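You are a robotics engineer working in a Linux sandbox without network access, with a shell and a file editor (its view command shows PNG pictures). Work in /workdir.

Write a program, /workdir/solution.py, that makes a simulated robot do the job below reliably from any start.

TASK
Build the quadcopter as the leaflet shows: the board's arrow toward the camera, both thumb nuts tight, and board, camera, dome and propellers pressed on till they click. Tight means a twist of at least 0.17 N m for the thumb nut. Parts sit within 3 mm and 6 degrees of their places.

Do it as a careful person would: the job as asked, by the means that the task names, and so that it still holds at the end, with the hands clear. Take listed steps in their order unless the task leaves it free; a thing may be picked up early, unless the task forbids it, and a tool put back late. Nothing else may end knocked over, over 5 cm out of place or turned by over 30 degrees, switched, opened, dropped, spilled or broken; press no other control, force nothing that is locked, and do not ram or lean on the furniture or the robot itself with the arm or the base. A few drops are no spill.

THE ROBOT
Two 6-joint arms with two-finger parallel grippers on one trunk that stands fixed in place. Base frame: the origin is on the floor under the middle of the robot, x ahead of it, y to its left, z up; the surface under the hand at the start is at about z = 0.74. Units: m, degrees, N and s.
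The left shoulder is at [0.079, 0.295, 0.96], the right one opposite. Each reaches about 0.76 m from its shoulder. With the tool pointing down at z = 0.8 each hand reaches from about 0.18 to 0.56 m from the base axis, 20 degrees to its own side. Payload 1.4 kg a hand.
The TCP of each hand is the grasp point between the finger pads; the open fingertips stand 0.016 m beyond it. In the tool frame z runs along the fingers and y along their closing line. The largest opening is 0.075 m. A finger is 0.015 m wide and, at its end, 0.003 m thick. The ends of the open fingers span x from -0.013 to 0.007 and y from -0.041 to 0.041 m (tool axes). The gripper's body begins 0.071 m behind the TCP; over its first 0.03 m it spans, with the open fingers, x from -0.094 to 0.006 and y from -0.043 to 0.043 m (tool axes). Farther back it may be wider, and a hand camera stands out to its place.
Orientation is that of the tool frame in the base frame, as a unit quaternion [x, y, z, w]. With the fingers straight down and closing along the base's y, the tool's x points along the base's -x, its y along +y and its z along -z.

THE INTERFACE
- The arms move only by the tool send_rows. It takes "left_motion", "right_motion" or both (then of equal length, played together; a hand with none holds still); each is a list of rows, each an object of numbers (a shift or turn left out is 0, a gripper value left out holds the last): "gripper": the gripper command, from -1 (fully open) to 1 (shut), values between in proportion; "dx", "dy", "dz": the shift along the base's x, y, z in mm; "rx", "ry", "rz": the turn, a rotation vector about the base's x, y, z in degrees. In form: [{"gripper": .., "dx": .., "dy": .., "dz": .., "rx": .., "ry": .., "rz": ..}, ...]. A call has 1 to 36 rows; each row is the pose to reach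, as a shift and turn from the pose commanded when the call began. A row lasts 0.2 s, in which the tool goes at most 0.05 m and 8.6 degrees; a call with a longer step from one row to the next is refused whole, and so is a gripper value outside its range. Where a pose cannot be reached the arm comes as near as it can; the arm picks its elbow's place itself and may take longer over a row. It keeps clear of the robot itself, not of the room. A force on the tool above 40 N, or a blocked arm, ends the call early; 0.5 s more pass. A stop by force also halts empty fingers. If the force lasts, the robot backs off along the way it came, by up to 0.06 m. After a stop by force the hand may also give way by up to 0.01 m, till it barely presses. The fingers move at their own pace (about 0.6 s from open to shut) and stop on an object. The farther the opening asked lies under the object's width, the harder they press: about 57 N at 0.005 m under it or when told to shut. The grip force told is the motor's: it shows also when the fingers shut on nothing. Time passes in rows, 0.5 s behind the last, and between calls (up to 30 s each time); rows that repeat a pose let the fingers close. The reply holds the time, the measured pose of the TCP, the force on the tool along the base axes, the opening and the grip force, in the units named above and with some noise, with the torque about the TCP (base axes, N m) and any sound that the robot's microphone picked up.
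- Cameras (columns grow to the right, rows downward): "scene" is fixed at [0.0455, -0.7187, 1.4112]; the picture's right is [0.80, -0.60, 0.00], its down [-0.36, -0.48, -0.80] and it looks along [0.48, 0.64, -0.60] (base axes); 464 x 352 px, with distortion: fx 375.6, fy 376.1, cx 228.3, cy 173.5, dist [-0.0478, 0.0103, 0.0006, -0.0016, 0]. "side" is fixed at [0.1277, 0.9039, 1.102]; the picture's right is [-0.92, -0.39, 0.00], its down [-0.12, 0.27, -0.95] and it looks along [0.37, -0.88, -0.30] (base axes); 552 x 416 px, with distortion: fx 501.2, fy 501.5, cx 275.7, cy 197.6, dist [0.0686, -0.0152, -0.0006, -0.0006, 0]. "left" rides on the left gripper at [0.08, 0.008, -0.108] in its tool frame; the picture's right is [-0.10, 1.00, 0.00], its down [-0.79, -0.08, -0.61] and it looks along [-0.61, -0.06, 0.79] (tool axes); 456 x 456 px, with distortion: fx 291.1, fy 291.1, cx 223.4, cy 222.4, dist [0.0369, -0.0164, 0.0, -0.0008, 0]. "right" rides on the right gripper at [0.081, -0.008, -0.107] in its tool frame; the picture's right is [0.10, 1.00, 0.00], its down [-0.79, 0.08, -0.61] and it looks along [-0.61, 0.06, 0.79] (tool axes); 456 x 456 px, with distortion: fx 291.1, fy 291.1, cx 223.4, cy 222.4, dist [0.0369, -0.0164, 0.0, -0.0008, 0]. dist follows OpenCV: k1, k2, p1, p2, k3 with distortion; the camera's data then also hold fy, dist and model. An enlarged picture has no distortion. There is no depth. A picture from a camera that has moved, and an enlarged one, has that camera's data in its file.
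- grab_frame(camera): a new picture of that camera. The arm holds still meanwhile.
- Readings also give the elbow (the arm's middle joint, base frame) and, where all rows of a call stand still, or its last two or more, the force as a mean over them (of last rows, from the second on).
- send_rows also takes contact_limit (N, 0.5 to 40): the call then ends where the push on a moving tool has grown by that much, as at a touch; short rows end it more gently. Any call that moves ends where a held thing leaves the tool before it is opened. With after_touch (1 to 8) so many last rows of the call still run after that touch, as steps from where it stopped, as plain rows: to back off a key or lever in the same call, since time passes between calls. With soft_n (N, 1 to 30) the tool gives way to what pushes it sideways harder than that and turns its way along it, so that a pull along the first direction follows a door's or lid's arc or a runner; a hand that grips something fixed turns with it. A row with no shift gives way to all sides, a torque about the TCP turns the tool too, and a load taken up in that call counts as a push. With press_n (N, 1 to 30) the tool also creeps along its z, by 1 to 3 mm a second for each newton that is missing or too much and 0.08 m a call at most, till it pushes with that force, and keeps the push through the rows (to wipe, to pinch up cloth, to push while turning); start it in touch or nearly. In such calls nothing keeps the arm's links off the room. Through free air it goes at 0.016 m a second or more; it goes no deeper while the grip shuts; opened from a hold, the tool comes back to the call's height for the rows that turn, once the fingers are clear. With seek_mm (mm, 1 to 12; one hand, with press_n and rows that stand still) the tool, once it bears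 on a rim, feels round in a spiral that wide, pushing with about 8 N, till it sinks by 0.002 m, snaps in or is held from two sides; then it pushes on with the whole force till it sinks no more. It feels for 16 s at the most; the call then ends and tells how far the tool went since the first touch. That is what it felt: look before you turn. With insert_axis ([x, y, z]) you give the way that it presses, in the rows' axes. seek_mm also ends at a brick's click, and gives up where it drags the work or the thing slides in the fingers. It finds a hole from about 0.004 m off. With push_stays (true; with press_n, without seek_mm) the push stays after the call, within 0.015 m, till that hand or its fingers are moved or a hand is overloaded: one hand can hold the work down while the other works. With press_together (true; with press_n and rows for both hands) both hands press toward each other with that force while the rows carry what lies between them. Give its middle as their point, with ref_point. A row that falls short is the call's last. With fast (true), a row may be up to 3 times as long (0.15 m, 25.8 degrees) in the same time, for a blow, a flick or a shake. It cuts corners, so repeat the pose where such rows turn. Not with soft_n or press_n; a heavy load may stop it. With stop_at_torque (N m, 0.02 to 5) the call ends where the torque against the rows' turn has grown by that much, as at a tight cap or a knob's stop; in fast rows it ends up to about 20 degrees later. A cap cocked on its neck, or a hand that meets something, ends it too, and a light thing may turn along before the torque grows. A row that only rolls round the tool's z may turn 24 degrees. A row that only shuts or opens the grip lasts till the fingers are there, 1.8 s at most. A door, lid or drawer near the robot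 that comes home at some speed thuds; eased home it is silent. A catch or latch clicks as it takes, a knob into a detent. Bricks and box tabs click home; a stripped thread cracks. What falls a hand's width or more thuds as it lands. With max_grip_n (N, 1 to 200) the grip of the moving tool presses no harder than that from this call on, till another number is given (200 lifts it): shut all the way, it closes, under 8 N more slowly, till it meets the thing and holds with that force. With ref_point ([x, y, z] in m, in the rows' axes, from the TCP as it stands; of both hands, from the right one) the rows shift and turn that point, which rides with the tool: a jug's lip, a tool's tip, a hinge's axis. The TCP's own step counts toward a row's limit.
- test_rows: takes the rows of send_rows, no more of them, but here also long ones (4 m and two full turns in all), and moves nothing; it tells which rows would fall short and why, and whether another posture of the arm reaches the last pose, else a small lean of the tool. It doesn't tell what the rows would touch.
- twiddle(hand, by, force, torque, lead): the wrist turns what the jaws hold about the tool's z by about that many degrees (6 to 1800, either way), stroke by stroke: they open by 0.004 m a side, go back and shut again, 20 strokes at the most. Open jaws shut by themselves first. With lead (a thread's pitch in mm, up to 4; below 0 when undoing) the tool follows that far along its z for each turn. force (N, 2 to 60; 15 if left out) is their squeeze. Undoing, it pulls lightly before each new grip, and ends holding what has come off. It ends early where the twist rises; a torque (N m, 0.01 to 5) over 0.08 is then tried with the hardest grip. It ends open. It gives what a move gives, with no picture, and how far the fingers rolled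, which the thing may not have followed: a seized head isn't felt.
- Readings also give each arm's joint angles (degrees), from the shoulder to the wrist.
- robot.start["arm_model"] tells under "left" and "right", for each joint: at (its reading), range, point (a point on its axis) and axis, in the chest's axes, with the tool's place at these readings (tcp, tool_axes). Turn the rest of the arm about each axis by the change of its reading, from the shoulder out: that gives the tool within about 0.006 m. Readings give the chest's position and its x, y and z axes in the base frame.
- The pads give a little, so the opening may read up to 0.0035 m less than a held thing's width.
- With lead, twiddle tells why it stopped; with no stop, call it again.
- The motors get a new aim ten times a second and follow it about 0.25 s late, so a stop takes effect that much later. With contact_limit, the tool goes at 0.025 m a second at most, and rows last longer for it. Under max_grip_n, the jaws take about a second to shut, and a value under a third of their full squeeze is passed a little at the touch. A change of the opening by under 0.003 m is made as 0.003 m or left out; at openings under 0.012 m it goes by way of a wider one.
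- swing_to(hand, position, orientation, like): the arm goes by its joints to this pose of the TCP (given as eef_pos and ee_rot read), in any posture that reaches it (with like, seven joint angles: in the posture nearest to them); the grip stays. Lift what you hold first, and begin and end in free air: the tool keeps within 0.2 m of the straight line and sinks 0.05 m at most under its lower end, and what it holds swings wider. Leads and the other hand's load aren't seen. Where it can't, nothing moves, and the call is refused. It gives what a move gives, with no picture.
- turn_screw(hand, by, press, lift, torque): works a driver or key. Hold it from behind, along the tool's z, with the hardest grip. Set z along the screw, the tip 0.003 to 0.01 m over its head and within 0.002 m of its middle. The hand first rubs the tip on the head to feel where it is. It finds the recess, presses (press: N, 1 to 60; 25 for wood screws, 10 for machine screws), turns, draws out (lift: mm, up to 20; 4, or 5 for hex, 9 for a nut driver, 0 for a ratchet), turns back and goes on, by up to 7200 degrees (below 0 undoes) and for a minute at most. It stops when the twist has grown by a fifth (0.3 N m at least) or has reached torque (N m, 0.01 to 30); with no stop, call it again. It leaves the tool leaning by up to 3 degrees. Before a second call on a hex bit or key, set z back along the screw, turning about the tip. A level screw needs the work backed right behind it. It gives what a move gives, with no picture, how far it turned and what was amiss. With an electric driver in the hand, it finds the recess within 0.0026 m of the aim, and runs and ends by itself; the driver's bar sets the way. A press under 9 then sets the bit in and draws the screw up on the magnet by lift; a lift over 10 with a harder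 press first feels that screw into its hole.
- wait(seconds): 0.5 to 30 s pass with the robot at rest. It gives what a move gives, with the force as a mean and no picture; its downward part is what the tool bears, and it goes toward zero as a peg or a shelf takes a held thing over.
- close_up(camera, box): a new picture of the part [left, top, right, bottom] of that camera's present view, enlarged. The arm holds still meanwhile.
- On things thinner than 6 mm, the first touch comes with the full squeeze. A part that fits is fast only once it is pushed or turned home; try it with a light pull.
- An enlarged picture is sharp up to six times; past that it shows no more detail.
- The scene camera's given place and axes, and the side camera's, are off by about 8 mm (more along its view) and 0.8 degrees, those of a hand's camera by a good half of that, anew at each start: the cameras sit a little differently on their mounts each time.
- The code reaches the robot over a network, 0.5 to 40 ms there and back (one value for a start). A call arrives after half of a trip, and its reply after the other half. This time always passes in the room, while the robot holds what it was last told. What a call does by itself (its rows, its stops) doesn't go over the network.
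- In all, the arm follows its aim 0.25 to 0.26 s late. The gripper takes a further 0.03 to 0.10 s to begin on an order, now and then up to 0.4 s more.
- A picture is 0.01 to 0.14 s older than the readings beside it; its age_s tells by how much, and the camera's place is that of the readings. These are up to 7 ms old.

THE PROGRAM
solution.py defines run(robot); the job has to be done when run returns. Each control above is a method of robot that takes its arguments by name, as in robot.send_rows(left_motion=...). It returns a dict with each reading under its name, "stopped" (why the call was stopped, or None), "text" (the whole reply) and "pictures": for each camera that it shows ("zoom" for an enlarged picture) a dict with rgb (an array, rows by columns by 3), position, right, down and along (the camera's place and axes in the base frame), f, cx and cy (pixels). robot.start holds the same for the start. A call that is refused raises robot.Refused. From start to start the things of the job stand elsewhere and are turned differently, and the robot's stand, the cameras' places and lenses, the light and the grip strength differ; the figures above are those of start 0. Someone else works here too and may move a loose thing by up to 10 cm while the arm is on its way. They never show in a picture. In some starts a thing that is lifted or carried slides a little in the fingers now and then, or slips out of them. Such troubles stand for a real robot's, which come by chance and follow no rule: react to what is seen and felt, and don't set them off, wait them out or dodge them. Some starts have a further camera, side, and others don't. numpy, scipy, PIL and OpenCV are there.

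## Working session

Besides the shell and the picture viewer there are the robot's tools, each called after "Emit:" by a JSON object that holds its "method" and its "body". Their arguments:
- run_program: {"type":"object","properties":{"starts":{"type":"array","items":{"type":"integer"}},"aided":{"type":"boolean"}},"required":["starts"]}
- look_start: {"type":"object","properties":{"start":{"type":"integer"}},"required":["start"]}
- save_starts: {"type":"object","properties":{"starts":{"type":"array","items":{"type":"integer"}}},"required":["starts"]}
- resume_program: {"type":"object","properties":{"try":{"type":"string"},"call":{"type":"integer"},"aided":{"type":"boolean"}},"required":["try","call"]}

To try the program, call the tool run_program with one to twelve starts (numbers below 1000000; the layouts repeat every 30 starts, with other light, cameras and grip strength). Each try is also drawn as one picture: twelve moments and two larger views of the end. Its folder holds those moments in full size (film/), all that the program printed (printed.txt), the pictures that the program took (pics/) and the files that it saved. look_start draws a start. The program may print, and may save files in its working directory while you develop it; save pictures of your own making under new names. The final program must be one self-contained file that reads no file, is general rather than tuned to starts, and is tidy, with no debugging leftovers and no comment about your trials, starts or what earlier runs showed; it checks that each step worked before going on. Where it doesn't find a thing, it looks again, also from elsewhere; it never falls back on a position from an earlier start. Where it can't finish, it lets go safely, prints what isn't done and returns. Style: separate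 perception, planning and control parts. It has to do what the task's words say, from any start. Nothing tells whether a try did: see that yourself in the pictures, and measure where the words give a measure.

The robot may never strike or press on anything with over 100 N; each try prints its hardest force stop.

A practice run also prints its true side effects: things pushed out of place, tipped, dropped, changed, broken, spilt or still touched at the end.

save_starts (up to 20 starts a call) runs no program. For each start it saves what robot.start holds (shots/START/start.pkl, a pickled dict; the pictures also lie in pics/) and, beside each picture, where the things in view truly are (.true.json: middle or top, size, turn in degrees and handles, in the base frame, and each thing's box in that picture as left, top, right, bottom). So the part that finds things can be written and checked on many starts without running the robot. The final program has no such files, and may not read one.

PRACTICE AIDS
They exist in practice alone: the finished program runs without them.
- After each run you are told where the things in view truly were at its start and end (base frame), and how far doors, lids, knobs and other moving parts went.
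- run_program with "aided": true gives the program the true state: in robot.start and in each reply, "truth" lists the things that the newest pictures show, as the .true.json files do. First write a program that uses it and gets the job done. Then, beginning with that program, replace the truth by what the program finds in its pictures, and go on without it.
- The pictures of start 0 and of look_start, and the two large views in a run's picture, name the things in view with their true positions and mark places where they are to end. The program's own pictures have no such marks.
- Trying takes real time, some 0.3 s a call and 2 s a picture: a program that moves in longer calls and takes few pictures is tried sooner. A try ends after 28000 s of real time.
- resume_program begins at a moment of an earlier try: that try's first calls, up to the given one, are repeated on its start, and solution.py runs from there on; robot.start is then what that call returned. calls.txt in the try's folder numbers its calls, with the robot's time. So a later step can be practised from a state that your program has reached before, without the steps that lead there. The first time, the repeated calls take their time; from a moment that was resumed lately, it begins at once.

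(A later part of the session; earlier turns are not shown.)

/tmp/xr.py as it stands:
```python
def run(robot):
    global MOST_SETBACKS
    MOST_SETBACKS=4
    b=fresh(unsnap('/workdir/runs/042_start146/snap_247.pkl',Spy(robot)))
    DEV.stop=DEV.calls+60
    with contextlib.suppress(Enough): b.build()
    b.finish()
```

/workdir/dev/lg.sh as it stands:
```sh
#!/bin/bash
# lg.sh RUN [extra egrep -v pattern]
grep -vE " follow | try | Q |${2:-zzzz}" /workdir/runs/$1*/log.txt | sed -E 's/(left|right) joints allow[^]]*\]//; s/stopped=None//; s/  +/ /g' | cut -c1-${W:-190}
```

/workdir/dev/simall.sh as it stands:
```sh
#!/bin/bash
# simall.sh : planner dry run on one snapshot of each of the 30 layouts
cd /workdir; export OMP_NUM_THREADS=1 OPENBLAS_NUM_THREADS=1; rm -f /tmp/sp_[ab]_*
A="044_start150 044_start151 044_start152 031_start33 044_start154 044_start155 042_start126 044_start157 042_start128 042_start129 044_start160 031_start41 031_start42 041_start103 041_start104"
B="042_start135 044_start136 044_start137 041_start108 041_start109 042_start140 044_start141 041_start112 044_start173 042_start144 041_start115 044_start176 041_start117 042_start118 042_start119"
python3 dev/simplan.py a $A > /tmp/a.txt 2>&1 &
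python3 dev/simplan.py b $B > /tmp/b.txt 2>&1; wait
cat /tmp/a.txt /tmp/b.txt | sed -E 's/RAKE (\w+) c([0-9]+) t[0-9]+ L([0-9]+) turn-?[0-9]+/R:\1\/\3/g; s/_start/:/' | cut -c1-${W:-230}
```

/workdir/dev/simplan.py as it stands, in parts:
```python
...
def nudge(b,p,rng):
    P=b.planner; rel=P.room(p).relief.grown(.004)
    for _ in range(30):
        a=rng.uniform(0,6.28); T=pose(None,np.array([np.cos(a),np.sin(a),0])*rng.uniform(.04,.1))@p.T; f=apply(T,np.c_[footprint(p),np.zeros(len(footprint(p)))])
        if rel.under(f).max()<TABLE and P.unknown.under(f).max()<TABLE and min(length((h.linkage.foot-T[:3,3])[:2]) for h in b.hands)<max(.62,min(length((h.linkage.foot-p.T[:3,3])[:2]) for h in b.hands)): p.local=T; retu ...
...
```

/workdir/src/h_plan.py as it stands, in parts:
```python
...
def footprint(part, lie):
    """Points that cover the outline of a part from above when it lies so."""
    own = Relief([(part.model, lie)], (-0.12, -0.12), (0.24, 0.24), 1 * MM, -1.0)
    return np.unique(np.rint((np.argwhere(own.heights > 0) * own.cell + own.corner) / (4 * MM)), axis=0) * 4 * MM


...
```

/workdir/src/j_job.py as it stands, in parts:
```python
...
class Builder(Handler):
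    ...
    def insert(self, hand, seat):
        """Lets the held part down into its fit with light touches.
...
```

```bash
cd /workdir; sed -n 251,540p src/j_job.py; cat src/k_run.py; cat dev/xl.py dev/lib.py
```

```text
        hand.clicked = False
        try:
            self.fit_in(hand, seat)
        except self.troubles:
            # A part that has clicked, or has slipped out over its seat, is looked for there.
            if hand.holding and not hand.clicked:
                raise
        self.let_go(hand, seat.parent)
        seat.part, seat.done = part, hand.clicked if part.kind in CLICKING else part.kind != 'nut'
        part.local = raised(seat.local, 0 if seat.done else seat.rest)
        self.scene.belief.forget(part, 0.7, 1.5)
        self.scene.belief.doubt(self.scene.hub, 1, 1)
        self.go(hand, raised(hand.T, 0.035), free=False)
        self.verify(hand, seat)

    def fit_in(self, hand, seat):
        """Sets the held part into its fit; if it is to click there and does not, it is lifted and set in anew."""
        for again in (False, True):
            if again:
                self.travel(hand, seat.T @ inv(hand.held.local))
                self.scene.belief.doubt(self.scene.hub, 1.5, 1)
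            self.check_held(hand, seat.parent)
            self.lower(hand, seat, seat.entry + 0.02)
            self.scene.look(hand)
            self.check_held(hand, seat.parent)
            self.insert(hand, seat)
            if seat.kind not in CLICKING or self.press_home(hand, seat, again):
                return
        hand.balks += 2
        raise Setback(f'the {hand.held} does not click')

    def lower(self, hand, seat, height, step=0.02, free=True, aside=(0, 0)):
        """Brings the held part to a height over its seat, and a little aside; gives the height that it reached."""
        self.go(hand, pose(None, (*aside, height)) @ seat.T @ inv(hand.held.local), step=step, free=free)
        return hand.held.T[2, 3] - seat.T[2, 3]

    def insert(self, hand, seat):
        """Lets the held part down into its fit with light touches.

        Whenever it meets a rim it tries anew, allowing for how far it has landed off so far, and in a widening spiral.
        """
        part, height, inside, misses = hand.held, seat.entry, seat.rest + 1.6 * MM, []
        for attempt in range(16):
            radius, angle = (0.4 + 0.11 * attempt) * MM * (attempt > 2), 2.4 * attempt
            aside = radius * np.array([math.cos(angle), math.sin(angle)]) - np.sum(misses, axis=0) / (attempt + 0.7)
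            height = self.lower(hand, seat, height + 4 * MM, 0.01, attempt == 0, aside)
            self.check_held(hand, seat.parent)
            log('HOVER', part, twist_of(inv(seat.T) @ part.T) / U, aside / MM)
            while height > inside:
                aim = max(height - 10 * MM, seat.rest - 2.5 * MM)
                height = self.lower(hand, seat, aim, 0.004, False, aside * (height > seat.entry - 2 * MM))
                log('TAP', aim / MM, twist_of(inv(seat.T) @ part.T) / U)
                if height > aim + 3 * MM:
                    break
            self.scene.belief.doubt(self.scene.hub, 0.5, 0.5)
            self.check_held(hand, seat.parent)
            *miss, height = part.T[:3, 3] - seat.T[:3, 3]
            log('SEEN', part, twist_of(inv(seat.T) @ part.T) / U)
            if height <= inside + (seat.entry - inside) / 6 and length(miss) < 2.5 * MM and tilt_of(inv(seat.T) @ part.T) < 4:
                return
            misses.append(np.clip(miss - aside, -4 * MM, 4 * MM))
            self.lower(hand, seat, height + 12 * MM, free=False)
        hand.balks += 2
        raise Setback(f'the {part} does not go in')

    def press_home(self, hand, seat, hardest=True):
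        """Pushes ever harder; true once it has clicked. The camera's socket overhangs, so there the hub is held down."""
        holder = self.other(hand) if seat.kind == 'camera' else None
        if holder:
            self.hold_down(holder)
        for force in PUSHES:
            if not hand.clicked:
                hand.press(force)
                log('PRESS', force, hand.clicked, hand.reply[hand.name + '_force'], twist_of(inv(seat.T) @ hand.held.T) / U if hand.held else '')
        hand.ease()
        if hardest and not hand.clicked:
            hand.shove(SHOVE)
            log('SHOVE', hand.clicked, twist_of(inv(seat.T) @ hand.held.T) / U if hand.held else '')
        if holder:
            holder.ease()
            self.go(holder, raised(holder.T @ place(z=-0.09), 0.02), free=False)
        return hand.clicked

    def push_home(self, seat):
        """Pushes on a part that lies in its seat without having clicked, this time with the shut fingertips."""
        part, move = seat.part, self.planner.pushing(seat.part)
        if move is None:
            raise Setback(f'the {part} cannot be pushed')
        hand = move.hand
        self.rest(self.other(hand))
        self.travel(hand, part.T @ move.tool, 0)
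        for height in (0.02, 0.003):
            self.scene.look(hand)
            if part.root.state == 'unseen' or not self.scene.inspect(hand, part.root):
                raise Setback(f'the {part} is not where it was')
            self.go(hand, raised(part.T @ move.tool, height), step=0.012)
        hand.clicked = False
        seat.done = self.press_home(hand, seat)
        self.go(hand, raised(hand.T, 0.035), free=False)
        hand.set_opening(WIDE)
        if not seat.done:
            self.scene.look(hand)
            self.unseat(seat, self.scene.misfit(hand, part, seat.local))
        part.local = seat.local

    def unseat(self, seat, off):
        """Gives up a part that lies off its seat by a twist, or is not seen there, so that it is fetched anew."""
        part = seat.part
        part.local = seat.T if off is None else seat.T @ twist(off)
        part.state, part.parent, seat.part, seat.done = 'unseen' if off is None else 'loose', None, None, False
        self.scene.belief.forget(part, 3, 3)
        raise Setback(f'the {part} is not home in its seat')

    def hold_down(self, hand):
        """Presses the shut fingertips on the hub, across from the camera's socket."""
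        hub, local = self.scene.hub, holding_down(hand)
        self.travel(hand, raised(hub.T @ local @ place(z=-0.09), 0.02), 0)
        self.scene.look(hand)
        self.go(hand, raised(hub.T @ local @ place(z=-0.015), 0.015))
        self.scene.look(hand)
        self.go(hand, raised(hub.T @ local, 0.003), step=0.01)
        if length((hand.T - hub.T @ local)[:3, 3]) > 0.012:
            raise Setback('the hub cannot be held down')
        hand.press(4)
        log('HOLD', twist_of(inv(hub.T @ local) @ hand.T) / U)

    def verify(self, hand, seat):
        """Looks whether a part is in its seat; if it is not, it counts as loose or as missing again."""
        part, hub, views = seat.part, self.scene.hub, self.viewpoints(seat.T[:3, 3])
        self.scene.look(hand)
        off = self.scene.misfit(hand, part, seat.local)
        for hand, T in itertools.islice(views, 2):
            if off is None or not seat.is_filled(off):
                self.scene.belief.doubt(hub, 3, 3)
                self.look_from(hand, T)
                off = self.scene.misfit(hand, part, seat.local)
        if hub.state != 'unseen' and (off is None or not (seat.is_filled(off) or seat.kind in CLICKING and seat.done)):
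            self.unseat(seat, off)

    def tighten(self, seat):
        """Runs a nut down its stud, stroke by stroke, while the other hand holds the frame by a far motor."""
        nut, hub = seat.part, self.scene.hub
        hand = self.hands[0] if seat.T[1, 3] > hub.T[1, 3] else self.hands[1]
        hold = self.planner.steadying(self.other(hand), nut.T[:3, 3])
        if hold is None or hand.gauge.margin(on_nut(nut, 0)) < 4:
            raise Setback('the frame cannot be held while the nut is turned')
        log('HOLDER', hold.cost, hold.part.T[:2, 3], 180 - tilt_of(hold.tool), yaw_of(hold.part.T @ hold.tool @ pose(DOWN)))
        self.grip(hold)
        headings = [heading for heading in range(180, -181, -5) if hand.gauge.margin(on_nut(nut, heading)) > 3]
        self.travel(hand, on_nut(nut, headings[0]), NUT_OPENING)
        self.scene.belief.doubt(hub, 1.5, 1)
        self.scene.look(hand)
        self.go(hand, raised(on_nut(nut, headings[0]), 0.025))
        for _ in range(18):
            self.scene.belief.doubt(hub, 1, 0.7)
            self.scene.look(hand)
            off = self.scene.misfit(hand, nut, seat.local)
            if off is None or not seat.is_filled(off):
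                break
            nut.local = raised(seat.local, max(off[2], 0))
            if self.stroke(hand, nut, headings[0], headings[-1], off[2]):
                seat.done = bool(off[2] < 2 * MM)
                break
        self.go(hand, raised(hand.T, 0.035), free=False)
        hold.hand.set_opening(hold.width + 2 * TAKE_GAP)
        self.rise(hold.hand)
        self.scene.belief.doubt(hub, 3, 2)
        self.verify(hand, seat)
        if not seat.done:
            raise Setback('the nut is not tight')

    def stroke(self, hand, nut, first, last, height):
        """Turns a nut that is at a height over its seat from one heading toward another; true once it is tight."""
        def swing(start, end, free):
            headings = np.linspace(start, end, math.ceil(abs(end - start) / 8) + 1)[1:]
            if not hand.follow([on_nut(nut, heading) for heading in headings], free=free):
                raise Setback('the hand was stopped on the nut')

        if length(hand.T[:3, 3] - on_nut(nut, first)[:3, 3]) > 2 * MM:
            self.go(hand, on_nut(nut, first), step=0.012)
        hand.set_opening(0)
        heading, running, excess = first, np.median(self.running[hand]), [0, 0, 0]
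        while heading > last and np.mean(excess[-3:]) < TIGHT:
            step = 110 if height > 2.5 * MM else 8 if max(excess[-2:]) > 0.1 or heading == first else 24
            swing(heading, max(heading - step, last), False)
            heading = max(heading - step, last)
            if hand.opening < 0.02:
                raise Setback('the nut slipped out of the fingers')
            excess.append(hand.torque - running)
            if height > 1.5 * MM:
                self.running[hand].append(hand.torque)
            log('TURN', heading, running, excess[-1], hand.opening / MM, twist_of(inv(on_nut(nut, heading)) @ hand.T) / U)
        hand.set_opening(NUT_OPENING)
        if np.mean(excess[-3:]) >= TIGHT:
            return True
        swing(heading, first, True)
        return False

    def carry_out(self, move):
        """Makes a move; it stays among the planner's failures unless it comes to its end."""
        self.planner.failures.append(move)
        if move.stroke is not None:
            self.rake(move)
        else:
            if not move.hand.held:
                self.take(move)
            self.mount(move) if move.seat else self.set_down(move)
        self.planner.failures.pop()

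    def left_to_do(self):
        return [[seat for seat in step if not seat.done] for step in self.steps if not all(s.done for s in step)]

    def advance(self):
        """Does the next thing that the job needs."""
        scene, planner, seats = self.scene, self.planner, self.left_to_do()[0]
        carrier = next((hand for hand in self.hands if hand.held), None)
        wanted = [part for part in scene.those('unseen') if not part.sought or part is scene.hub
                  or any(str(seat) == str(part) and not scene.those('loose', seat.kind, seat.colour) for seat in seats)]
        placed = next((seat for seat in seats if seat.part), None)
        if wanted and not carrier:
            self.search(wanted[0])
            if wanted[0].sought:
                raise Setback(f'the {wanted[0]} is not to be found')
        elif placed and not carrier:
            self.tighten(placed) if placed.kind == 'nut' else self.push_home(placed)
        else:
            move = planner.onward(carrier, seats) if carrier else planner.next_move(seats)
            if move is None:
                for part in scene.those('loose', seats[0].kind):
                    part.state = 'unseen'
                raise Setback(f'no way is found to go on with the {seats[0]}')
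            log('MOVE', move.part, move.hand.name, move.cost, 'tilt', 180 - tilt_of(move.tool), move.part.T[:2, 3] * 100, move.goal[:2, 3] * 100, yaw_of(move.goal), 'seat' if move.seat else 'aside')
            self.carry_out(move)

    def recover(self):
        """Frees both hands from what they press on or hold still, and notes whether a part was lost."""
        for hand in self.hands:
            hand.ease()
            if hand.held and not hand.holding:
                part, hand.held = hand.held, None
                part.local, part.parent, part.state = place(*part.T[:2, 3], TABLE), None, 'unseen'
            elif hand.gripping and not hand.held:
                hand.set_opening(hand.opening + 2 * LEAVE_GAP)
        for hand in self.hands:
            if self.lowest(hand, hand.T) < CARRY - 0.01:
                hand.line(self.above(hand, hand.T), free=False)
        self.scene.belief.doubt(self.scene.hub, 3, 3)

    def put_away(self, hand):
        """Lays down what a hand still holds, on a free place or else gently on what is below it."""
        try:
            move = self.planner.aside(hand.held)
            if move:
                self.set_down(move)
        except Setback:
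            self.recover()
        if hand.held:
            hand.line(raised(hand.T, -self.lowest(hand, hand.T) - 0.003), free=False, contact_limit=8)
            self.let_go(hand)

    def build(self):
        """Goes on, and recovers from setbacks, until the job is done or there have been too many of them."""
        setbacks, shaken = 0, False
        for _ in range(MOST_STEPS):
            if not self.left_to_do() or setbacks >= MOST_SETBACKS:
                return
            try:
                if shaken:
                    shaken = False
                    self.recover()
                self.advance() if self.planner else self.survey()
            except self.troubles as trouble:
                print(f'Setback: {trouble}.')
                log('SETBACK', trouble)
                setbacks, shaken = setbacks + 1, True
            checkpoint(self, shaken)

    def finish(self):
        """Lets go of everything, takes the hands clear, and tells what is not done."""
        with contextlib.suppress(*self.troubles):
            self.recover()
        for hand in self.hands:
            with contextlib.suppress(*self.troubles):
                if hand.held:
                    self.put_away(hand)
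                self.rest(hand)
        for seat in sum(self.left_to_do(), []):
            print(f'Not done: the {seat}.')


def run(robot):
    builder = Builder(robot)
    try:
        builder.build()
    finally:
        builder.finish()
def fresh(b):
    for p in b.scene.parts: p.model=Model(SOLIDS[p.kind](p.colour)); p.lies=lies_of(p.model,p.period)
    b.planner.grips={p.kind:Grips.of_loose(p,upright_holds(p.kind),np.eye(4)) for p in {p.kind:p for p in b.scene.parts}.values()}
    if not hasattr(b,'steps'): b.steps=leaflet(b.scene.hub)
    for st in b.steps:
        for s in st: s.entry,s.rest=np.array(FITS[s.kind])*MM
    for h in b.hands:
        for k,v in dict(clicked=False,pressing=False,balks=0,width=None,zoom=None,swaying=False).items():
            if not hasattr(h,k): setattr(h,k,v)
    for p in b.scene.parts:
        if not hasattr(p,'sought'): p.sought=False
    if not isinstance(getattr(b.scene,'hints',None),dict): b.scene.hints={str(p):[] for p in b.scene.parts}
    if not hasattr(b.planner,'failures'): b.planner.failures=[]
    if not hasattr(b.scene,'bare'): b.scene.bare=b.planner.unknown.heights<TABLE
    if not hasattr(b,'running'): b.running={h:[0.08] for h in b.hands}
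    return b
def side(robot,p,w=.16,cam='side'):
    pic=robot.start['pictures'].get(cam) or robot.grab_frame(camera=cam)['pictures'][cam]
    robot.start['pictures'][cam]=pic
    q=apply(inv(camera_pose(pic)),p); u=q[:2]/q[2]*pic['f']+(pic['cx'],pic['cy']); r=w/2*pic['f']/q[2]
    z=robot.close_up(camera=cam,box=[int(u[0]-r),int(u[1]-r*.7),int(u[0]+r),int(u[1]+r*.7)])['pictures']['zoom']
    cv2.imwrite(f's{DEV.calls:04d}.jpg',z['rgb'][:,:,::-1])
def remap(b,d):
    """dev: rebuild the table map of an old snapshot from its survey pictures"""
    import glob,json
    fs=sorted(glob.glob(d+'/pics/*.json'))[:120]; js=[json.load(open(f)) for f in fs]; out=[]
    for hand,angles,vote in b.scene.glimpses[:40]:
        c=[(np.abs(hand.linkage.solve(camera_pose(p)@inv(hand.told_mount))-angles).max(),f,p) for f,p in zip(fs,js) if f.endswith(hand.name+'.json')]
        e,f,p=min(c,key=lambda x:x[0])
        if e<.3: out.append((hand,angles,colour_masks(View(dict(p,rgb=cv2.imread(f[:-4]+'png')[:,:,::-1]),hand.white))['plain']))
    b.scene.glimpses=out; b.scene.map_table(); site=b.planner.site; b.planner=Planner(b.scene); b.planner.site=site
import sys,os,json,pickle,time,glob
sys.path.insert(0,'/workdir/dev')
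for f in sorted(glob.glob('/workdir/src/*.py')): exec(compile(open(f).read(),f,'exec'))
from tile import tile
np.set_printoptions(linewidth=220,suppress=True,precision=2)
U=np.array([MM]*3+[DEG]*3)
def overlay(view,items,scale=2,flip=True):
    im=np.clip(view.rgb*np.array([190,185,170]),0,255).astype(np.uint8)[:,:,::-1]
    im=cv2.resize(im,None,fx=scale,fy=scale,interpolation=cv2.INTER_CUBIC)
    for k,(m,T) in enumerate(items):
        o=Outline(view,m,T,[x for j,x in enumerate(items) if j!=k],spacing=5/scale)
        for q,s in zip(view.pixels(apply(T,o.points)),o.signed):
            x,y=((q+.5)*scale-.5).round().astype(int); im[y:y+1+(scale>1.4),x:x+1+(scale>1.4)]=(0,255,0) if s else (255,0,255)
    return im[::-1,::-1].copy() if flip else im
exec(open('/workdir/dev/hooks.py').read())
DEV.f=sys.stdout; DEV.show=False
def topview(b,extra=()):
    sc=b.scene; s=900; im=np.full((int(.76*s),int(1.4*s),3),60,np.uint8)
    px=lambda p:np.c_[(.7-p[...,1])*s,(.86-p[...,0])*s].round().astype(np.int32)
    if b.planner is not None:
        for q in px(GRID[b.planner.unknown.heights<TABLE]): cv2.rectangle(im,tuple(q-2),tuple(q+2),(170,170,170),-1)
    items=[(p.model,p.T) for p in sc.parts if p.state!='unseen']+list(extra); hs=[]
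    for m,T in items:
        for h,f in zip(m.hulls(apply(T,m.corners)),m.features): hs.append((h[:,2].max(),px(h),np.clip(np.linalg.solve(TO_FEATURE,f)[::-1]*235,0,255)))
    for z,q,c in sorted(hs,key=lambda x:x[0]): cv2.fillConvexPoly(im,cv2.convexHull(q),tuple(map(float,c)))
    return im
exec(open('/workdir/dev/xl.py').read())
def load(run,call=None):
    d=glob.glob(f'/workdir/runs/{run}')[0]
    cs=sorted(int(f.split('_')[-1][:-4]) for f in glob.glob(d+'/snap_*.pkl'))
    c=cs[0] if call is None else max(x for x in cs if x<=call)
    return fresh(unsnap(f'{d}/snap_{c}.pkl',None))
def picmap(run):
    """call number -> picture dict"""
    d=glob.glob(f'/workdir/runs/{run}')[0]
    cs=[int(l.split()[0]) for l in open(d+'/calls.txt') if l.split()[-1] in('grab_frame','close_up')]
    fs=sorted((f for f in glob.glob(d+'/pics/*.json') if not os.path.basename(f).startswith('000') and 'true' not in f),key=lambda f:int(os.path.basename(f).split('_')[0]))
    if len(cs)!=len(fs): print('count differs',len(cs),len(fs))
    return dict(zip(cs,fs))
def pic(f): return dict(json.load(open(f)),rgb=cv2.imread(f[:-4]+'png')[:,:,::-1].copy())
```

```bash
cd /workdir; export OMP_NUM_THREADS=1 OPENBLAS_NUM_THREADS=1
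ls -d runs/04[456]* | sed 's/.*start//' | awk '{print $1%30, $1}' | sort -n | tr '\n' ';'; echo
for d in runs/04[456]*; do echo -n "$(basename $d):$(ls $d/snap_* 2>/dev/null | wc -l) "; done; echo
cat dev/hooks.py dev/res.sh dev/full.sh dev/mk.sh; cat dev/sum.sh
```

```text
0 150;0 180;1 151;2 152;3 153;4 154;5 155;6 156;6 186;7 157;7 187;8 158;9 159;10 160;11 161;12 162;13 163;14 164;15 165;16 136;16 166;17 137;17 167;18 168;19 169;20 170;21 141;21 171;22 172;23 173;23 203;23 233;24 174;25 175;26 176;27 177;
044_start136:33 044_start137:12 044_start141:35 044_start150:33 044_start151:33 044_start152:31 044_start154:34 044_start155:29 044_start157:39 044_start160:30 044_start173:11 044_start176:31 045_start153:33 045_start156:19 045_start158:34 045_start159:32 045_start161:31 045_start162:36 045_start163:32 045_start167:35 045_start172:34 045_start180:32 045_start187:41 045_start203:17 046_start164:31 046_start165:32 046_start166:34 046_start168:35 046_start169:32 046_start170:33 046_start171:30 046_start174:32 046_start175:6 046_start177:17 046_start186:36 046_start233:40 
import pickle, os, sys, time, traceback
U=np.array([MM]*3+[DEG]*3)
np.set_printoptions(linewidth=250,suppress=True,precision=2)
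class Enough(Exception): pass
class DEV: stop=1e9; calls=0; t=0.0; f=None; n=0; show=True
def fmt(x):
    if isinstance(x,(float,np.floating)): return f'{x:.2f}'
    if isinstance(x,tuple): return '('+' '.join(fmt(y) for y in x)+')'
    if isinstance(x,dict) and 'text' in x:
        extra=[l for l in x['text'].split('\n') if not any(l.startswith(k+':') for k in x if k not in('stopped',))]
        return f"stopped={x.get('stopped')} "+' | '.join(extra)[:700]+' '+' '.join(f"{k}={v}" for k,v in x.items() if k not in('text','pictures','stopped','t') and not k.startswith(('left_','right_','chest')))
    return str(x)
def log(*a):
    if DEV.f is None: DEV.f=open('log.txt','a',buffering=1)
    if a[0]=='Q': a=a[:5]+tuple(' '.join(f'{v:.3f}' for v in x) for x in a[5:])
    if a[0]=='rows': r=a[4]; h=a[1]; a=a+('F',r[h+'_force'],'M',r[h+'_torque'],'w',r[h+'_width'])
    DEV.f.write(f'{DEV.calls} {DEV.t:.0f}s '+' '.join(fmt(x) for x in a)+'\n')
def show(scene,hand,view,tag,extra=()):
    if not DEV.show: return
    im=np.clip(view.rgb*np.array([190,185,170]),0,255).astype(np.uint8)[:,:,::-1].copy()
    items=scene._around(hand,view)+list(extra)
    for k,(m,T) in enumerate(items):
        o=Outline(view,m,T,[x for j,x in enumerate(items) if j!=k],spacing=4)
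        for q,s in zip(view.pixels(apply(T,o.points)).round().astype(int),o.signed): im[q[1],q[0]]=(0,255,0) if s else (255,0,255)
    cv2.putText(im,f'{DEV.calls} {tag}',(4,448),0,.5,(0,255,255))
    cv2.imwrite(f'o{DEV.calls:04d}_{tag}.jpg',im,[1,92,cv2.IMWRITE_JPEG_SAMPLING_FACTOR,cv2.IMWRITE_JPEG_SAMPLING_FACTOR_444])
class Spy:
    def __init__(s,r): s._r=r; s.start=r.start; s.Refused=r.Refused
    def __getattr__(s,k):
        f=getattr(s._r,k)
        def g(**kw):
            DEV.calls+=1; r=f(**kw); DEV.t=r.get('t',DEV.t); return r
        return g
class Pk(pickle.Pickler):
    def persistent_id(s,o):
        if isinstance(o,Spy): return 'robot'
        if isinstance(o,type) and globals().get(o.__name__) is o and o.__module__==Spy.__module__: return 'C'+o.__name__
def snap(b,name):
    for h in b.hands:
        h.zoom=None
        if h.view is not None: h.view._smooth,h.view._fields={},{}
    with open(f'snap_{name}.pkl','wb') as f: Pk(f,2).dump((b,DEV.calls))
    log('SNAP',name)
def unsnap(path,robot):
    class Up(pickle.Unpickler):
        def persistent_load(s,p): return robot if p=='robot' else globals()[p[1:]]
    b,DEV.calls=Up(open(path,'rb')).load(); b.troubles=(Setback,robot.Refused if robot else Setback); return b
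def checkpoint(b,shaken=False):
    if b.planner and not shaken:
        t=b.troubles; b.troubles=None; snap(b,str(DEV.calls)); b.troubles=t
        if DEV.calls>DEV.stop: raise Enough
#!/bin/bash
# res.sh TRY CALL [max setbacks] [calls more] -> solution.py that resumes from a snapshot
cat > /tmp/xr.py <<PY
def run(robot):
    global MOST_SETBACKS
    MOST_SETBACKS=${3:-3}
    b=fresh(unsnap('/workdir/runs/$1/snap_$2.pkl',Spy(robot)))
    DEV.stop=DEV.calls+${4:-100000}
    with contextlib.suppress(Enough): b.build()
    b.finish()
PY
/workdir/dev/mk.sh dev/hooks.py dev/xl.py /tmp/xr.py
#!/bin/bash
cat > /tmp/xf.py <<PY
def run(robot):
    global MOST_SETBACKS
    MOST_SETBACKS=${1:-8}
    b=Builder(Spy(robot))
    try: b.build()
    finally: b.finish()
PY
/workdir/dev/mk.sh dev/hooks.py dev/xl.py /tmp/xf.py
#!/bin/bash
# usage: mk.sh tail.py ...  -> solution.py
cd /workdir; python3 - "$@" <<'PY'
import sys,glob
parts=[open(f).read().strip('\n') for f in sorted(glob.glob('src/*.py'))+sys.argv[1:]]
open('solution.py','w').write('\n\n\n'.join(parts)+'\n')
compile(open('solution.py').read(),'s','exec')
PY
#!/bin/bash
# sum.sh RUN : setbacks, rakes etc. of each try
for d in /workdir/runs/$1_*; do echo "$(basename $d): $(grep -E "SETBACK|RAKED|SHOVE|LOST|left the tool" $d/log.txt | awk '{ if ($3=="SETBACK") {s=$1":"; for(i=5;i<=NF;i++) s=s" "$i; printf "[%s] ",s} else if ($3=="rows") printf "%s:LEFT ",$1; else printf "%s:%s-%s ",$1,$3,$5 }' | cut -c1-${W:-600})"; done
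```

```bash
cd /workdir; export OMP_NUM_THREADS=1 OPENBLAS_NUM_THREADS=1
python3 - <<'E'
import sys; sys.path.insert(0,'/workdir/dev'); from ed import *
sub('/workdir/dev/simplan.py',"np.c_[footprint(p),np.zeros(len(footprint(p)))]","np.c_[footprint(p,p.lies[0]),np.zeros(len(footprint(p,p.lies[0])))]")
s=open('/workdir/dev/simall.sh').read().split('\n')
s[3]='A="044_start150 044_start151 044_start152 045_start153 044_start154 044_start155 046_start186 044_start157 045_start158 045_start159 044_start160 045_start161 045_start162 045_start163"'
s[4]='B="046_start164 046_start165 046_start166 045_start167 046_start168 046_start169 046_start170 046_start171 045_start172 046_start233 046_start174 046_start175 044_start176 046_start177"'
open('/workdir/dev/simall.sh','w').write('\n'.join(s))
E
time dev/simall.sh
```

```text
044:150 30 [365.   0.] 9s prop>0 hub>24 plate>40 nut>0 arm>32 nut>48 guard!8 guard>32 guard>40 dome>48
044:151 28 [395.   0.] 6s board>0 hub>24 plate>0 nut>0 nut>0 battery>32 dome>48
044:152 30 [375.  20.] 11s camera>0 hub>0 arm>8 plate>8 nut>0 dome>48 R:battery/77 guard!7 guard!7 guard>48 battery>32
045:153 30 [365.   0.] 9s board>0 dome>0 hub>24 plate>40 camera>40 nut>40 guard>40 guard>32 guard>48
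044:154 30 [365.  40.] 6s nut>0 dome>0 hub>16 plate>40 arm>0 camera>48 plate>40 guard>40 guard>40
044:155 27 [355.   0.] 5s plate>0 hub>24 prop>0 nut>0 battery>48 nut>40 guard!9
046:186 33 [365.   0.] 16s battery>24 prop>0 nut>0 hub>16 arm>0 camera>40 board>48 R:guard/47 guard>40 guard>32 guard>40 guard>48
044:157 34 [385. -20.] 21s board>0 nut>0 hub>16 plate>32 nut>0 R:battery/57 battery>40 R:dome/37 R:prop/87 plate>32 guard!7 guard>24 prop>40 dome>48
045:158 32 [355.  20.] 12s plate>0 arm>0 arm>0 nut>0 hub>0 prop>0 camera>48 R:battery/67 nut>48 guard!7 guard>32 guard>32
045:159 30 [355. -20.] 8s camera>0 nut>0 hub>24 plate>16 battery>0 nut>48 guard!8 guard>40 guard>48 dome>40
044:160 28 [355. -20.] 5s prop>0 hub>16 plate>0 nut>0 nut>0 dome>0 battery>40 guard!8 prop!10
045:161 29 [355.  40.] 8s arm>0 prop>0 hub>16 guard>40 prop>0 nut>48 nut>40 dome>48
045:162 32 [365.  40.] 11s battery>0 prop>8 board>0 hub>24 plate>32 prop>0 nut>48 guard>32 guard>24 guard>40 dome>48
045:163 31 [365.  20.] 10s arm>0 camera>0 nut>0 hub>32 nut>0 plate>32 guard>24 guard>32 guard>48 dome>48
046:164 30 [355.   0.] 8s battery>0 hub>16 arm>0 board>0 nut>0 dome>0 camera>32 plate>0 nut>48
046:165 29 [365.  40.] 10s arm>0 board>0 nut>0 hub>0 battery>16 R:guard/97 guard!9 guard>40 dome>48
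046:166 31 [365.  40.] 9s plate>32 camera>0 nut>0 hub>24 board>48 nut>48 guard>40 guard>32 guard>32 dome>48
045:167 32 [365. -40.] 12s prop>0 camera>0 hub>24 plate>40 nut>0 plate>40 guard>32 guard>32 guard>24 guard>48 dome>48
046:168 34 [365.   0.] 13s plate>8 prop>0 board>0 hub>16 arm>0 arm>0 nut>0 camera>32 nut>48 guard>48 guard>32 prop>40 battery>32
046:169 31 [375. -20.] 11s battery>0 board>0 hub>24 plate>0 nut>0 guard>40 guard>24 guard>32 guard>32 dome>48
046:170 29 [365. -40.] 11s board>0 hub>24 plate>8 nut>0 R:battery/67 guard!10 guard>48 battery>24 dome>32
046:171 29 [355.   0.] 7s nut>0 hub>24 plate>32 battery>0 arm>0 board>48 nut>48 guard>48
045:172 33 [365. -20.] 11s battery>0 camera>0 nut>0 hub>24 plate>0 prop>0 nut>0 dome>16 board>0 arm>40 guard>32 guard>32
046:233 35 [415. -20.] 15s nut>0 nut>0 dome>16 hub>32 arm>0 arm>0 camera>0 R:battery/57 battery>48 R:guard/77 guard>32 guard>48 guard>48 guard>40
046:174 31 [355.  40.] 12s prop>0 board>0 camera>0 hub>16 plate>0 R:guard/77 nut>48 guard!8 guard>40 battery>24 dome>48
046:175 32 [365.   0.] 11s plate>0 board>0 nut>0 hub>24 nut>0 arm>48 guard>32 guard>32 guard>32 guard>48 dome>40
044:176 31 [365. -40.] 11s board>0 camera>0 nut>0 hub>24 battery>0 nut>24 plate>0 R:guard/97 guard!7 guard>48 dome>48
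046:177 33 [355.   0.] 11s arm>0 nut>0 hub>16 arm>0 guard>16 board>0 nut>0 dome>0 camera>0 guard>48 prop>40 battery>32
real	2m33.918s
user	4m40.241s
sys	0m2.730s
```

```bash
cd /workdir; export OMP_NUM_THREADS=1 OPENBLAS_NUM_THREADS=1
cat /tmp/f2.py | head -40; ls runs/046_start177/snap_* | sed 's/.*snap_//' | sort -n | tr '\n' ' '; echo; ls runs/045_start203/snap_* | sed 's/.*snap_//' | sort -n | tr '\n' ' '; W=150 dev/lg.sh 046_start177 "zzzz" | awk '$1>=1579 && $1<=1640' | grep -vE " Q | follow " | head -50; tail -30 runs/046_start177/printed.txt
```

```text
exec(open('/workdir/dev/lib.py').read())
def lies_of(model, period):
    turns = {0: [rx(90)], 180: [rx(90), ry(90)]}.get(period, [rx(90), rx(-90), ry(90), ry(-90)])
    turns = [rx(0)] + [R for R in turns if np.ptp(model.corners @ R[2]) < 0.045] + [rx(180)]
    return [pose(R, (0, 0, -(model.corners @ R[2]).min())) for R in turns]
def seeds(self,hand,view,tell,masks):
    old=TELLTALES['x']=tell
    return self._seeds(hand,view,'x',masks)
ims=[]
for run,snap,cs,at in (('046_start177',1579,(1619,1631,1634),(.376,-.295)),('045_start203',397,(409,413,416),(.39,.255))):
    pm=picmap(run); b=load(run,snap); sc=b.scene
    part=min(sc.those('loose','arm','white'),key=lambda p:length(p.T[:2,3]-at)); part.state='unseen'; last=part.middle
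    if '177' in run: sc.those(None,'plate')[0].state='unseen'
    for c in cs:
        p=pic(pm[c]); h=b.hands[0 if pm[c].endswith('left.json') else 1]; view=View(p,h.white); h.read=camera_pose(p)@inv(h.told_mount); h.opening=.075
        t0=time.time(); camera=h.T@h.mount; others=sc._around(h,view); masks=colour_masks(view); trials=[]
        for tell in (TELLTALES[str(part)],('faint',(-25,0,15),50,1.5)):
            ss=[s for s in seeds(sc,h,view,tell,masks) if length((s-last)[:2])<.15][:3]; print(tell[0],np.array(ss)*100)
            for spot in ss:
                reach=.03*view.f/apply(inv(camera),spot)[2]
                for lie,yaw in itertools.product(lies_of(part.model,part.period),range(0,360,15)):
                    T=place(z=TABLE,yaw=yaw)@lie; T[:2,3]+=spot[:2]-apply(T,np.array(tell[1])*MM)[:2]
                    trials.append(shift_into_place(view,part.model,inv(camera)@T,others[:1],reach))
        if not trials: continue
        best=sorted(trials,key=lambda t:-t.score*t.count**.5)[:8]
        fits=[refine([view],part.model,t.T,spread(8,15),others,(10,6,4,3)) for t in best]
        for t,f in zip(best,fits):
            W=camera@f.T; print(c,f'{t.score:.2f} {t.count:.0f} -> {f.score:.2f} {f.count:.0f}',W[:3,3]*100,W[2,:3],'low',round((apply(W,part.model.corners)[:,2].min()-TABLE)*1000),'col %.2f'%colour_match(view,part.model,f.T,others)[0])
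        f=max(fits,key=lambda f:f.score); print('time',time.time()-t0)
        im=overlay(view,[(part.model,f.T)],3,False); lo,hi=frame_of(view,part.model,f.T); x,y=np.clip((lo+hi)/2*3,220,456*3-220).astype(int); ims.append(im[y-220:y+220,x-220:x+220])
cv2.imwrite('v/a.png',tile(ims,3))
233.pkl 294.pkl 361.pkl 393.pkl 454.pkl 520.pkl 604.pkl 670.pkl 744.pkl 804.pkl 887.pkl 1010.pkl 1148.pkl 1400.pkl 1491.pkl 1579.pkl 1950.pkl 
60.pkl 79.pkl 103.pkl 126.pkl 145.pkl 165.pkl 184.pkl 204.pkl 249.pkl 261.pkl 299.pkl 318.pkl 353.pkl 378.pkl 397.pkl 484.pkl 514.pkl 1579 1034s misfit red arm 0.82 500.20 [ 0.04 -0.09 0.24 0.12 0.19 0.12]
1579 1034s SNAP 1579
1579 1034s MOVE white arm right 1.29 tilt 0.00 [ 37.56 -29.54] [43.41 -8.48] -45.17 seat
1580 1035s rows right 1 {} F [0.9, 0.5, -2.7] M [0.05, -0.05, 0.0] w 0.04
1581 1038s rows right 11 {} F [-1.2, -0.5, -1.4] M [-0.02, -0.05, 0.03] w 0.04
1602 1049s rows right 1 {} F [0.6, -0.2, 2.0] M [-0.01, 0.07, 0.06] w 0.04
1613 1056s rows right 3 {} F [-0.2, 0.9, 1.4] M [0.04, 0.05, 0.0] w 0.04
1613 1056s take error [-0.77 1.2 -0.9 -0.27 -0.11 -0.03]
1614 1056s rows right 1 {} F [-0.4, -0.2, 1.3] M [0.05, 0.0, 0.02] w 0.03
1614 1056s gripped white arm 26.50 27.90
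1615 1058s rows right 3 {} stopped=stopped in row 3 (right hand): the held thing left the tool; the commanded pose is now the measured one stopped in 
1615 1058s SETBACK the right hand was stopped
1617 1061s rows right 12 {} F [-4.0, -0.2, -2.6] M [0.0, -0.08, -0.04] w 0.07
1619 1062s moved? 0.58 [-0.47 7.8 -0.38 -0.22 -0.08 4.51]
1619 1062s LOST black plate
1620 1062s confirm black plate 0.50 434.00 (0.80 0.94) 0.57
1621 1065s rows right 8 {} F [1.0, 0.2, 0.1] M [-0.05, -0.01, 0.0] w 0.07
1631 1070s moved? 0.57 [-0.17 -0.46 -0.06 -0.03 0.02 0.37]
1632 1074s rows right 15 {} F [1.7, -0.1, 0.0] M [0.0, 0.02, 0.07] w 0.07
1635 1075s confirm black plate 0.63 556.80 (0.89 1.00) 0.24
1636 1077s rows right 6 {} F [-4.1, 3.8, -2.3] M [-0.1, -0.01, -0.05] w 0.07
1637 1080s rows left 10 {} F [-8.7, 4.5, -2.2] M [0.04, -0.06, -0.02] w 0.07
Setback: the grey hub is not where it was.
Setback: the grey hub is not where it was.
Setback: the grey hub is not where it was.
Setback: the right hand was stopped.
Setback: the white arm is not to be found.
Setback: the white arm is not to be found.
Setback: the white arm is not to be found.
Setback: the white arm is not to be found.
Setback: the white arm is not to be found.
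Setback: the white arm is not to be found.
Setback: the white arm is not to be found.
Setback: the white arm is not to be found.
Not done: the white arm.
Not done: the black plate.
Not done: the purple nut.
Not done: the purple nut.
Not done: the yellow guard.
Not done: the yellow guard.
Not done: the yellow guard.
Not done: the yellow guard.
Not done: the blue prop.
Not done: the orange prop.
Not done: the blue prop.
Not done: the orange prop.
Not done: the teal battery.
Not done: the white dome.
```

```bash
cd /workdir; W=150 dev/lg.sh 045_start203 "zzzz" | awk '$1>=397 && $1<=520' | grep -E "SNAP|SETBACK|MOVE|LOST" | head; dev/res.sh 045_start203 484 5 200; grep -c . solution.py
```

```text
397 401s SNAP 397
397 401s MOVE white arm left 1.47 tilt 8.00 [39.03 25.48] [48.35 6.1 ] 46.09 seat
406 412s SETBACK the left hand was stopped
449 478s SETBACK the white arm is not to be found
449 478s MOVE red arm right 1.67 tilt 0.00 [ 36.93 -22.18] [31.76 5.69] 135.96 seat
484 507s SNAP 484
484 507s MOVE white arm right 1.94 tilt 16.00 [ 52.73 -45.22] [ 48.78 -10.58] -43.80 seat
514 532s SNAP 514
2188
```

Emit:
{"method": "resume_program", "body": {"try": "045_start203", "call": 484}}

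```text
start 203: the program ran to its end; ended at 690 s after 226 calls; force stops 1, the hardest at 40 N; side effects: none; picture: runs/047_start203/film.png
truly, at the start (base frame, m): quadcopter hub middle [0.538, -0.114, 0.773], turned -92.0 degrees; motor arm middle [0.374, -0.159, 0.765], turned -59.0 degrees; rotor guard middle [0.691, -0.298, 0.754], turned -171.0 degrees; motor arm middle [0.538, 0.119, 0.765], turned -97.0 degrees; rotor guard middle [0.645, 0.093, 0.754], turned -22.0 degrees; motor arm middle [0.37, 0.265, 0.765], turned -10.0 degrees; rotor guard middle [0.672, 0.233, 0.754], turned 97.0 degrees; motor arm middle [0.56, -0.419, 0.765], turned -124.0 degrees; rotor guard middle [0.705, -0.447, 0.754], turned -157.0 degrees; top plate middle [0.547, -0.285, 0.748], turned 0.0 degrees; flight battery middle [0.675, -0.034, 0.755], turned -141.0 degrees; kit propeller middle [0.422, -0.372, 0.748], turned -48.0 degrees; kit propeller middle [0.542, 0.223, 0.748], turned -14.0 degrees; kit propeller middle [0.51, 0.286, 0.748], turned -2.0 degrees; kit propeller middle [0.412, -0.482, 0.748], turned 144.0 degrees; control board middle [0.412, 0.131, 0.745], turned -162.0 degrees
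truly, at the end (base frame, m): quadcopter hub middle [0.415, -0.02, 0.773], turned -89.0 degrees; motor arm middle [0.353, 0.039, 0.766], turned 137.0 degrees; rotor guard middle [0.691, -0.298, 0.754], turned -171.0 degrees; motor arm middle [0.393, 0.244, 0.765], turned -180.0 degrees; rotor guard middle [0.645, 0.093, 0.754], turned -22.0 degrees; motor arm middle [0.474, 0.041, 0.766], turned 46.0 degrees; rotor guard middle [0.672, 0.233, 0.754], turned 97.0 degrees; motor arm middle [0.477, -0.079, 0.766], turned -44.0 degrees; rotor guard middle [0.681, -0.441, 0.754], turned -154.0 degrees; top plate middle [0.547, -0.285, 0.748], turned 0.0 degrees; flight battery middle [0.401, 0.166, 0.755], turned -147.0 degrees; kit propeller middle [0.422, -0.372, 0.748], turned -48.0 degrees; kit propeller middle [0.542, 0.223, 0.748], turned -14.0 degrees; kit propeller middle [0.51, 0.286, 0.748], turned -2.0 degrees; kit propeller middle [0.412, -0.482, 0.748], turned 144.0 degrees; control board middle [0.415, -0.02, 0.756], turned -89.0 degrees
Setback: there is no room for the red arm.
Not done: the red arm.
Not done: the black plate.
Not done: the purple nut.
Not done: the purple nut.
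Not done: the yellow guard.
Not done: the yellow guard.
Not done: the yellow guard.
Not done: the yellow guard.
Not done: the blue prop.
Not done: the orange prop.
Not done: the blue prop.
Not done: the orange prop.
Not done: the teal battery.
Not done: the white dome.
```

```bash
cd /workdir; W=190 dev/lg.sh 047_start203 "zzzz" | grep -E "SNAP|SETBACK|MOVE|LOST|askew|DOWN|stopped in|gripped| held " | head -70
```

```text
484 0s MOVE white arm right 1.94 tilt 16.00 [ 52.73 -45.22] [ 48.78 -10.58] -43.80 seat
493 518s gripped white arm 25.80 27.90
496 520s held white arm 0.78 456.80 [-0.35 0.68 -0.17 0.4 0.21 0.1 ] free 0.78 [-0.58 0.95 -0.49 0.32 0.35 0.22]
500 524s held white arm 0.80 474.40 [-0.34 0.71 -0.14 0.46 0.18 0.08] free 0.80 [-0.46 0.86 -0.31 0.42 0.25 0.16]
501 524s held white arm 0.80 474.40 [-0.34 0.71 -0.14 0.46 0.18 0.08] free 0.81 [-0.46 0.87 -0.31 0.42 0.25 0.16]
505 527s held white arm 0.81 501.40 [-0.36 0.69 -0.18 0.37 0.16 0.02] free 0.81 [-0.5 0.88 -0.4 0.32 0.25 0.11]
507 529s held white arm 0.82 484.20 [-0.33 0.64 -0.15 0.35 0.14 0.01] free 0.82 [-0.47 0.82 -0.36 0.3 0.22 0.08]
510 531s held white arm 0.80 472.40 [-0.35 0.8 -0.19 0.5 0.15 0.05] free 0.80 [-0.54 1.01 -0.46 0.41 0.25 0.13]
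515 534s SNAP 515
520 542s askew? white arm 1728 [0.65, 0.69, 0.79, 0.77]
521 542s askew white arm 0.75 117.60 [42.69 22.26 75.64] 91.27 -29.02
531 552s askew? white arm 1728 []
535 560s askew? white arm 1728 [0.77, 0.76, 0.66, 0.65]
536 560s askew white arm 0.70 270.60 [42.43 22.38 76.17] 90.07 1.45
536 560s SNAP 536
536 560s MOVE white arm left 27.74 tilt 90.00 [42.43 22.38] [ 59. -22.] 0.00 aside
571 586s gripped white arm 23.10 24.40
582 592s held white arm 0.59 130.60 [ 1.31 -0.54 0.15 -0.23 0.01 -0.23] free 0.59 [ 1.05 -0.7 0.06 -0.52 0.03 -0.49]
586 596s held white arm 0.65 121.00 [ 2.36 -0.5 0.39 0.16 -0.19 -0.04] free 0.69 [ 3.74 -0.69 0.7 -0.18 -0.16 0.2 ]
597 603s held white arm 0.67 126.60 [ 1.93 -0.66 0.35 -0.39 0.02 -0.08] free 0.69 [ 2.35 -0.67 0.49 -0.39 -0.04 -0. ]
598 604s DOWN 0.23
611 611s SNAP 611
611 611s MOVE white arm right 4.25 tilt 16.00 [ 57.48 -20.7 ] [48.42 6.02] 46.16 seat
621 624s gripped white arm 15.30 16.00
624 626s held white arm 0.78 306.60 [ 0.52 0.14 -0.04 -0.33 -0.35 0.24] free 0.80 [ 0.65 0.12 -0.07 -0.37 -0.41 0.22]
628 630s held white arm 0.81 310.80 [ 0.49 0.1 -0.04 -0.36 -0.32 0.21] free 0.81 [ 0.61 0.07 -0.07 -0.4 -0.39 0.18]
629 630s held white arm 0.81 310.00 [ 0.47 0.1 -0.04 -0.36 -0.31 0.21] free 0.81 [ 0.62 0.06 -0.07 -0.41 -0.39 0.18]
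635 632s held white arm 0.82 323.00 [ 0.36 0.14 -0. -0.33 -0.26 0.27] free 0.82 [ 0.44 0.11 -0.01 -0.38 -0.31 0.25]
637 634s held white arm 0.82 342.40 [-0.02 0.19 0.08 -0.25 -0.06 0.35] free 0.82 [-0.1 0.23 0.1 -0.21 -0.02 0.38]
640 636s held white arm 0.80 335.60 [-0.33 0.21 0.25 -0.19 0. 0.37] free 0.80 [-0.56 0.17 0.32 -0.24 0.1 0.37]
645 639s SNAP 645
645 639s MOVE red arm left 4.95 tilt 0.00 [55.08 16.19] [ 32.06 -10.89] -134.07 seat
682 666s gripped red arm 25.80 27.90
693 672s held red arm 0.79 494.60 [-0.18 0.47 -0.13 0.5 0.07 0.95] free 0.79 [-0.24 0.52 -0.21 0.5 0.09 0.97]
697 677s held red arm 0.77 484.60 [-0.18 0.41 -0.05 0.47 0.08 0.99] free 0.77 [-0.19 0.44 -0.08 0.47 0.09 1. ]
697 677s SETBACK there is no room for the red arm
697 677s MOVE red arm left 1.27 tilt 0.62 [ 32.81 -11.54] [35. 24.] 180.00 aside
701 681s held red arm 0.80 493.00 [-0.07 0.44 0.04 0.55 -0. 0.92] free 0.80 [-0.06 0.45 0.06 0.58 -0.01 0.92]
704 683s held red arm 0.79 496.40 [-0.04 0.36 0.08 0.48 -0.01 0.89] free 0.79 [-0.02 0.36 0.12 0.52 -0.02 0.89]
705 684s DOWN -0.22
709 687s SNAP 709
```

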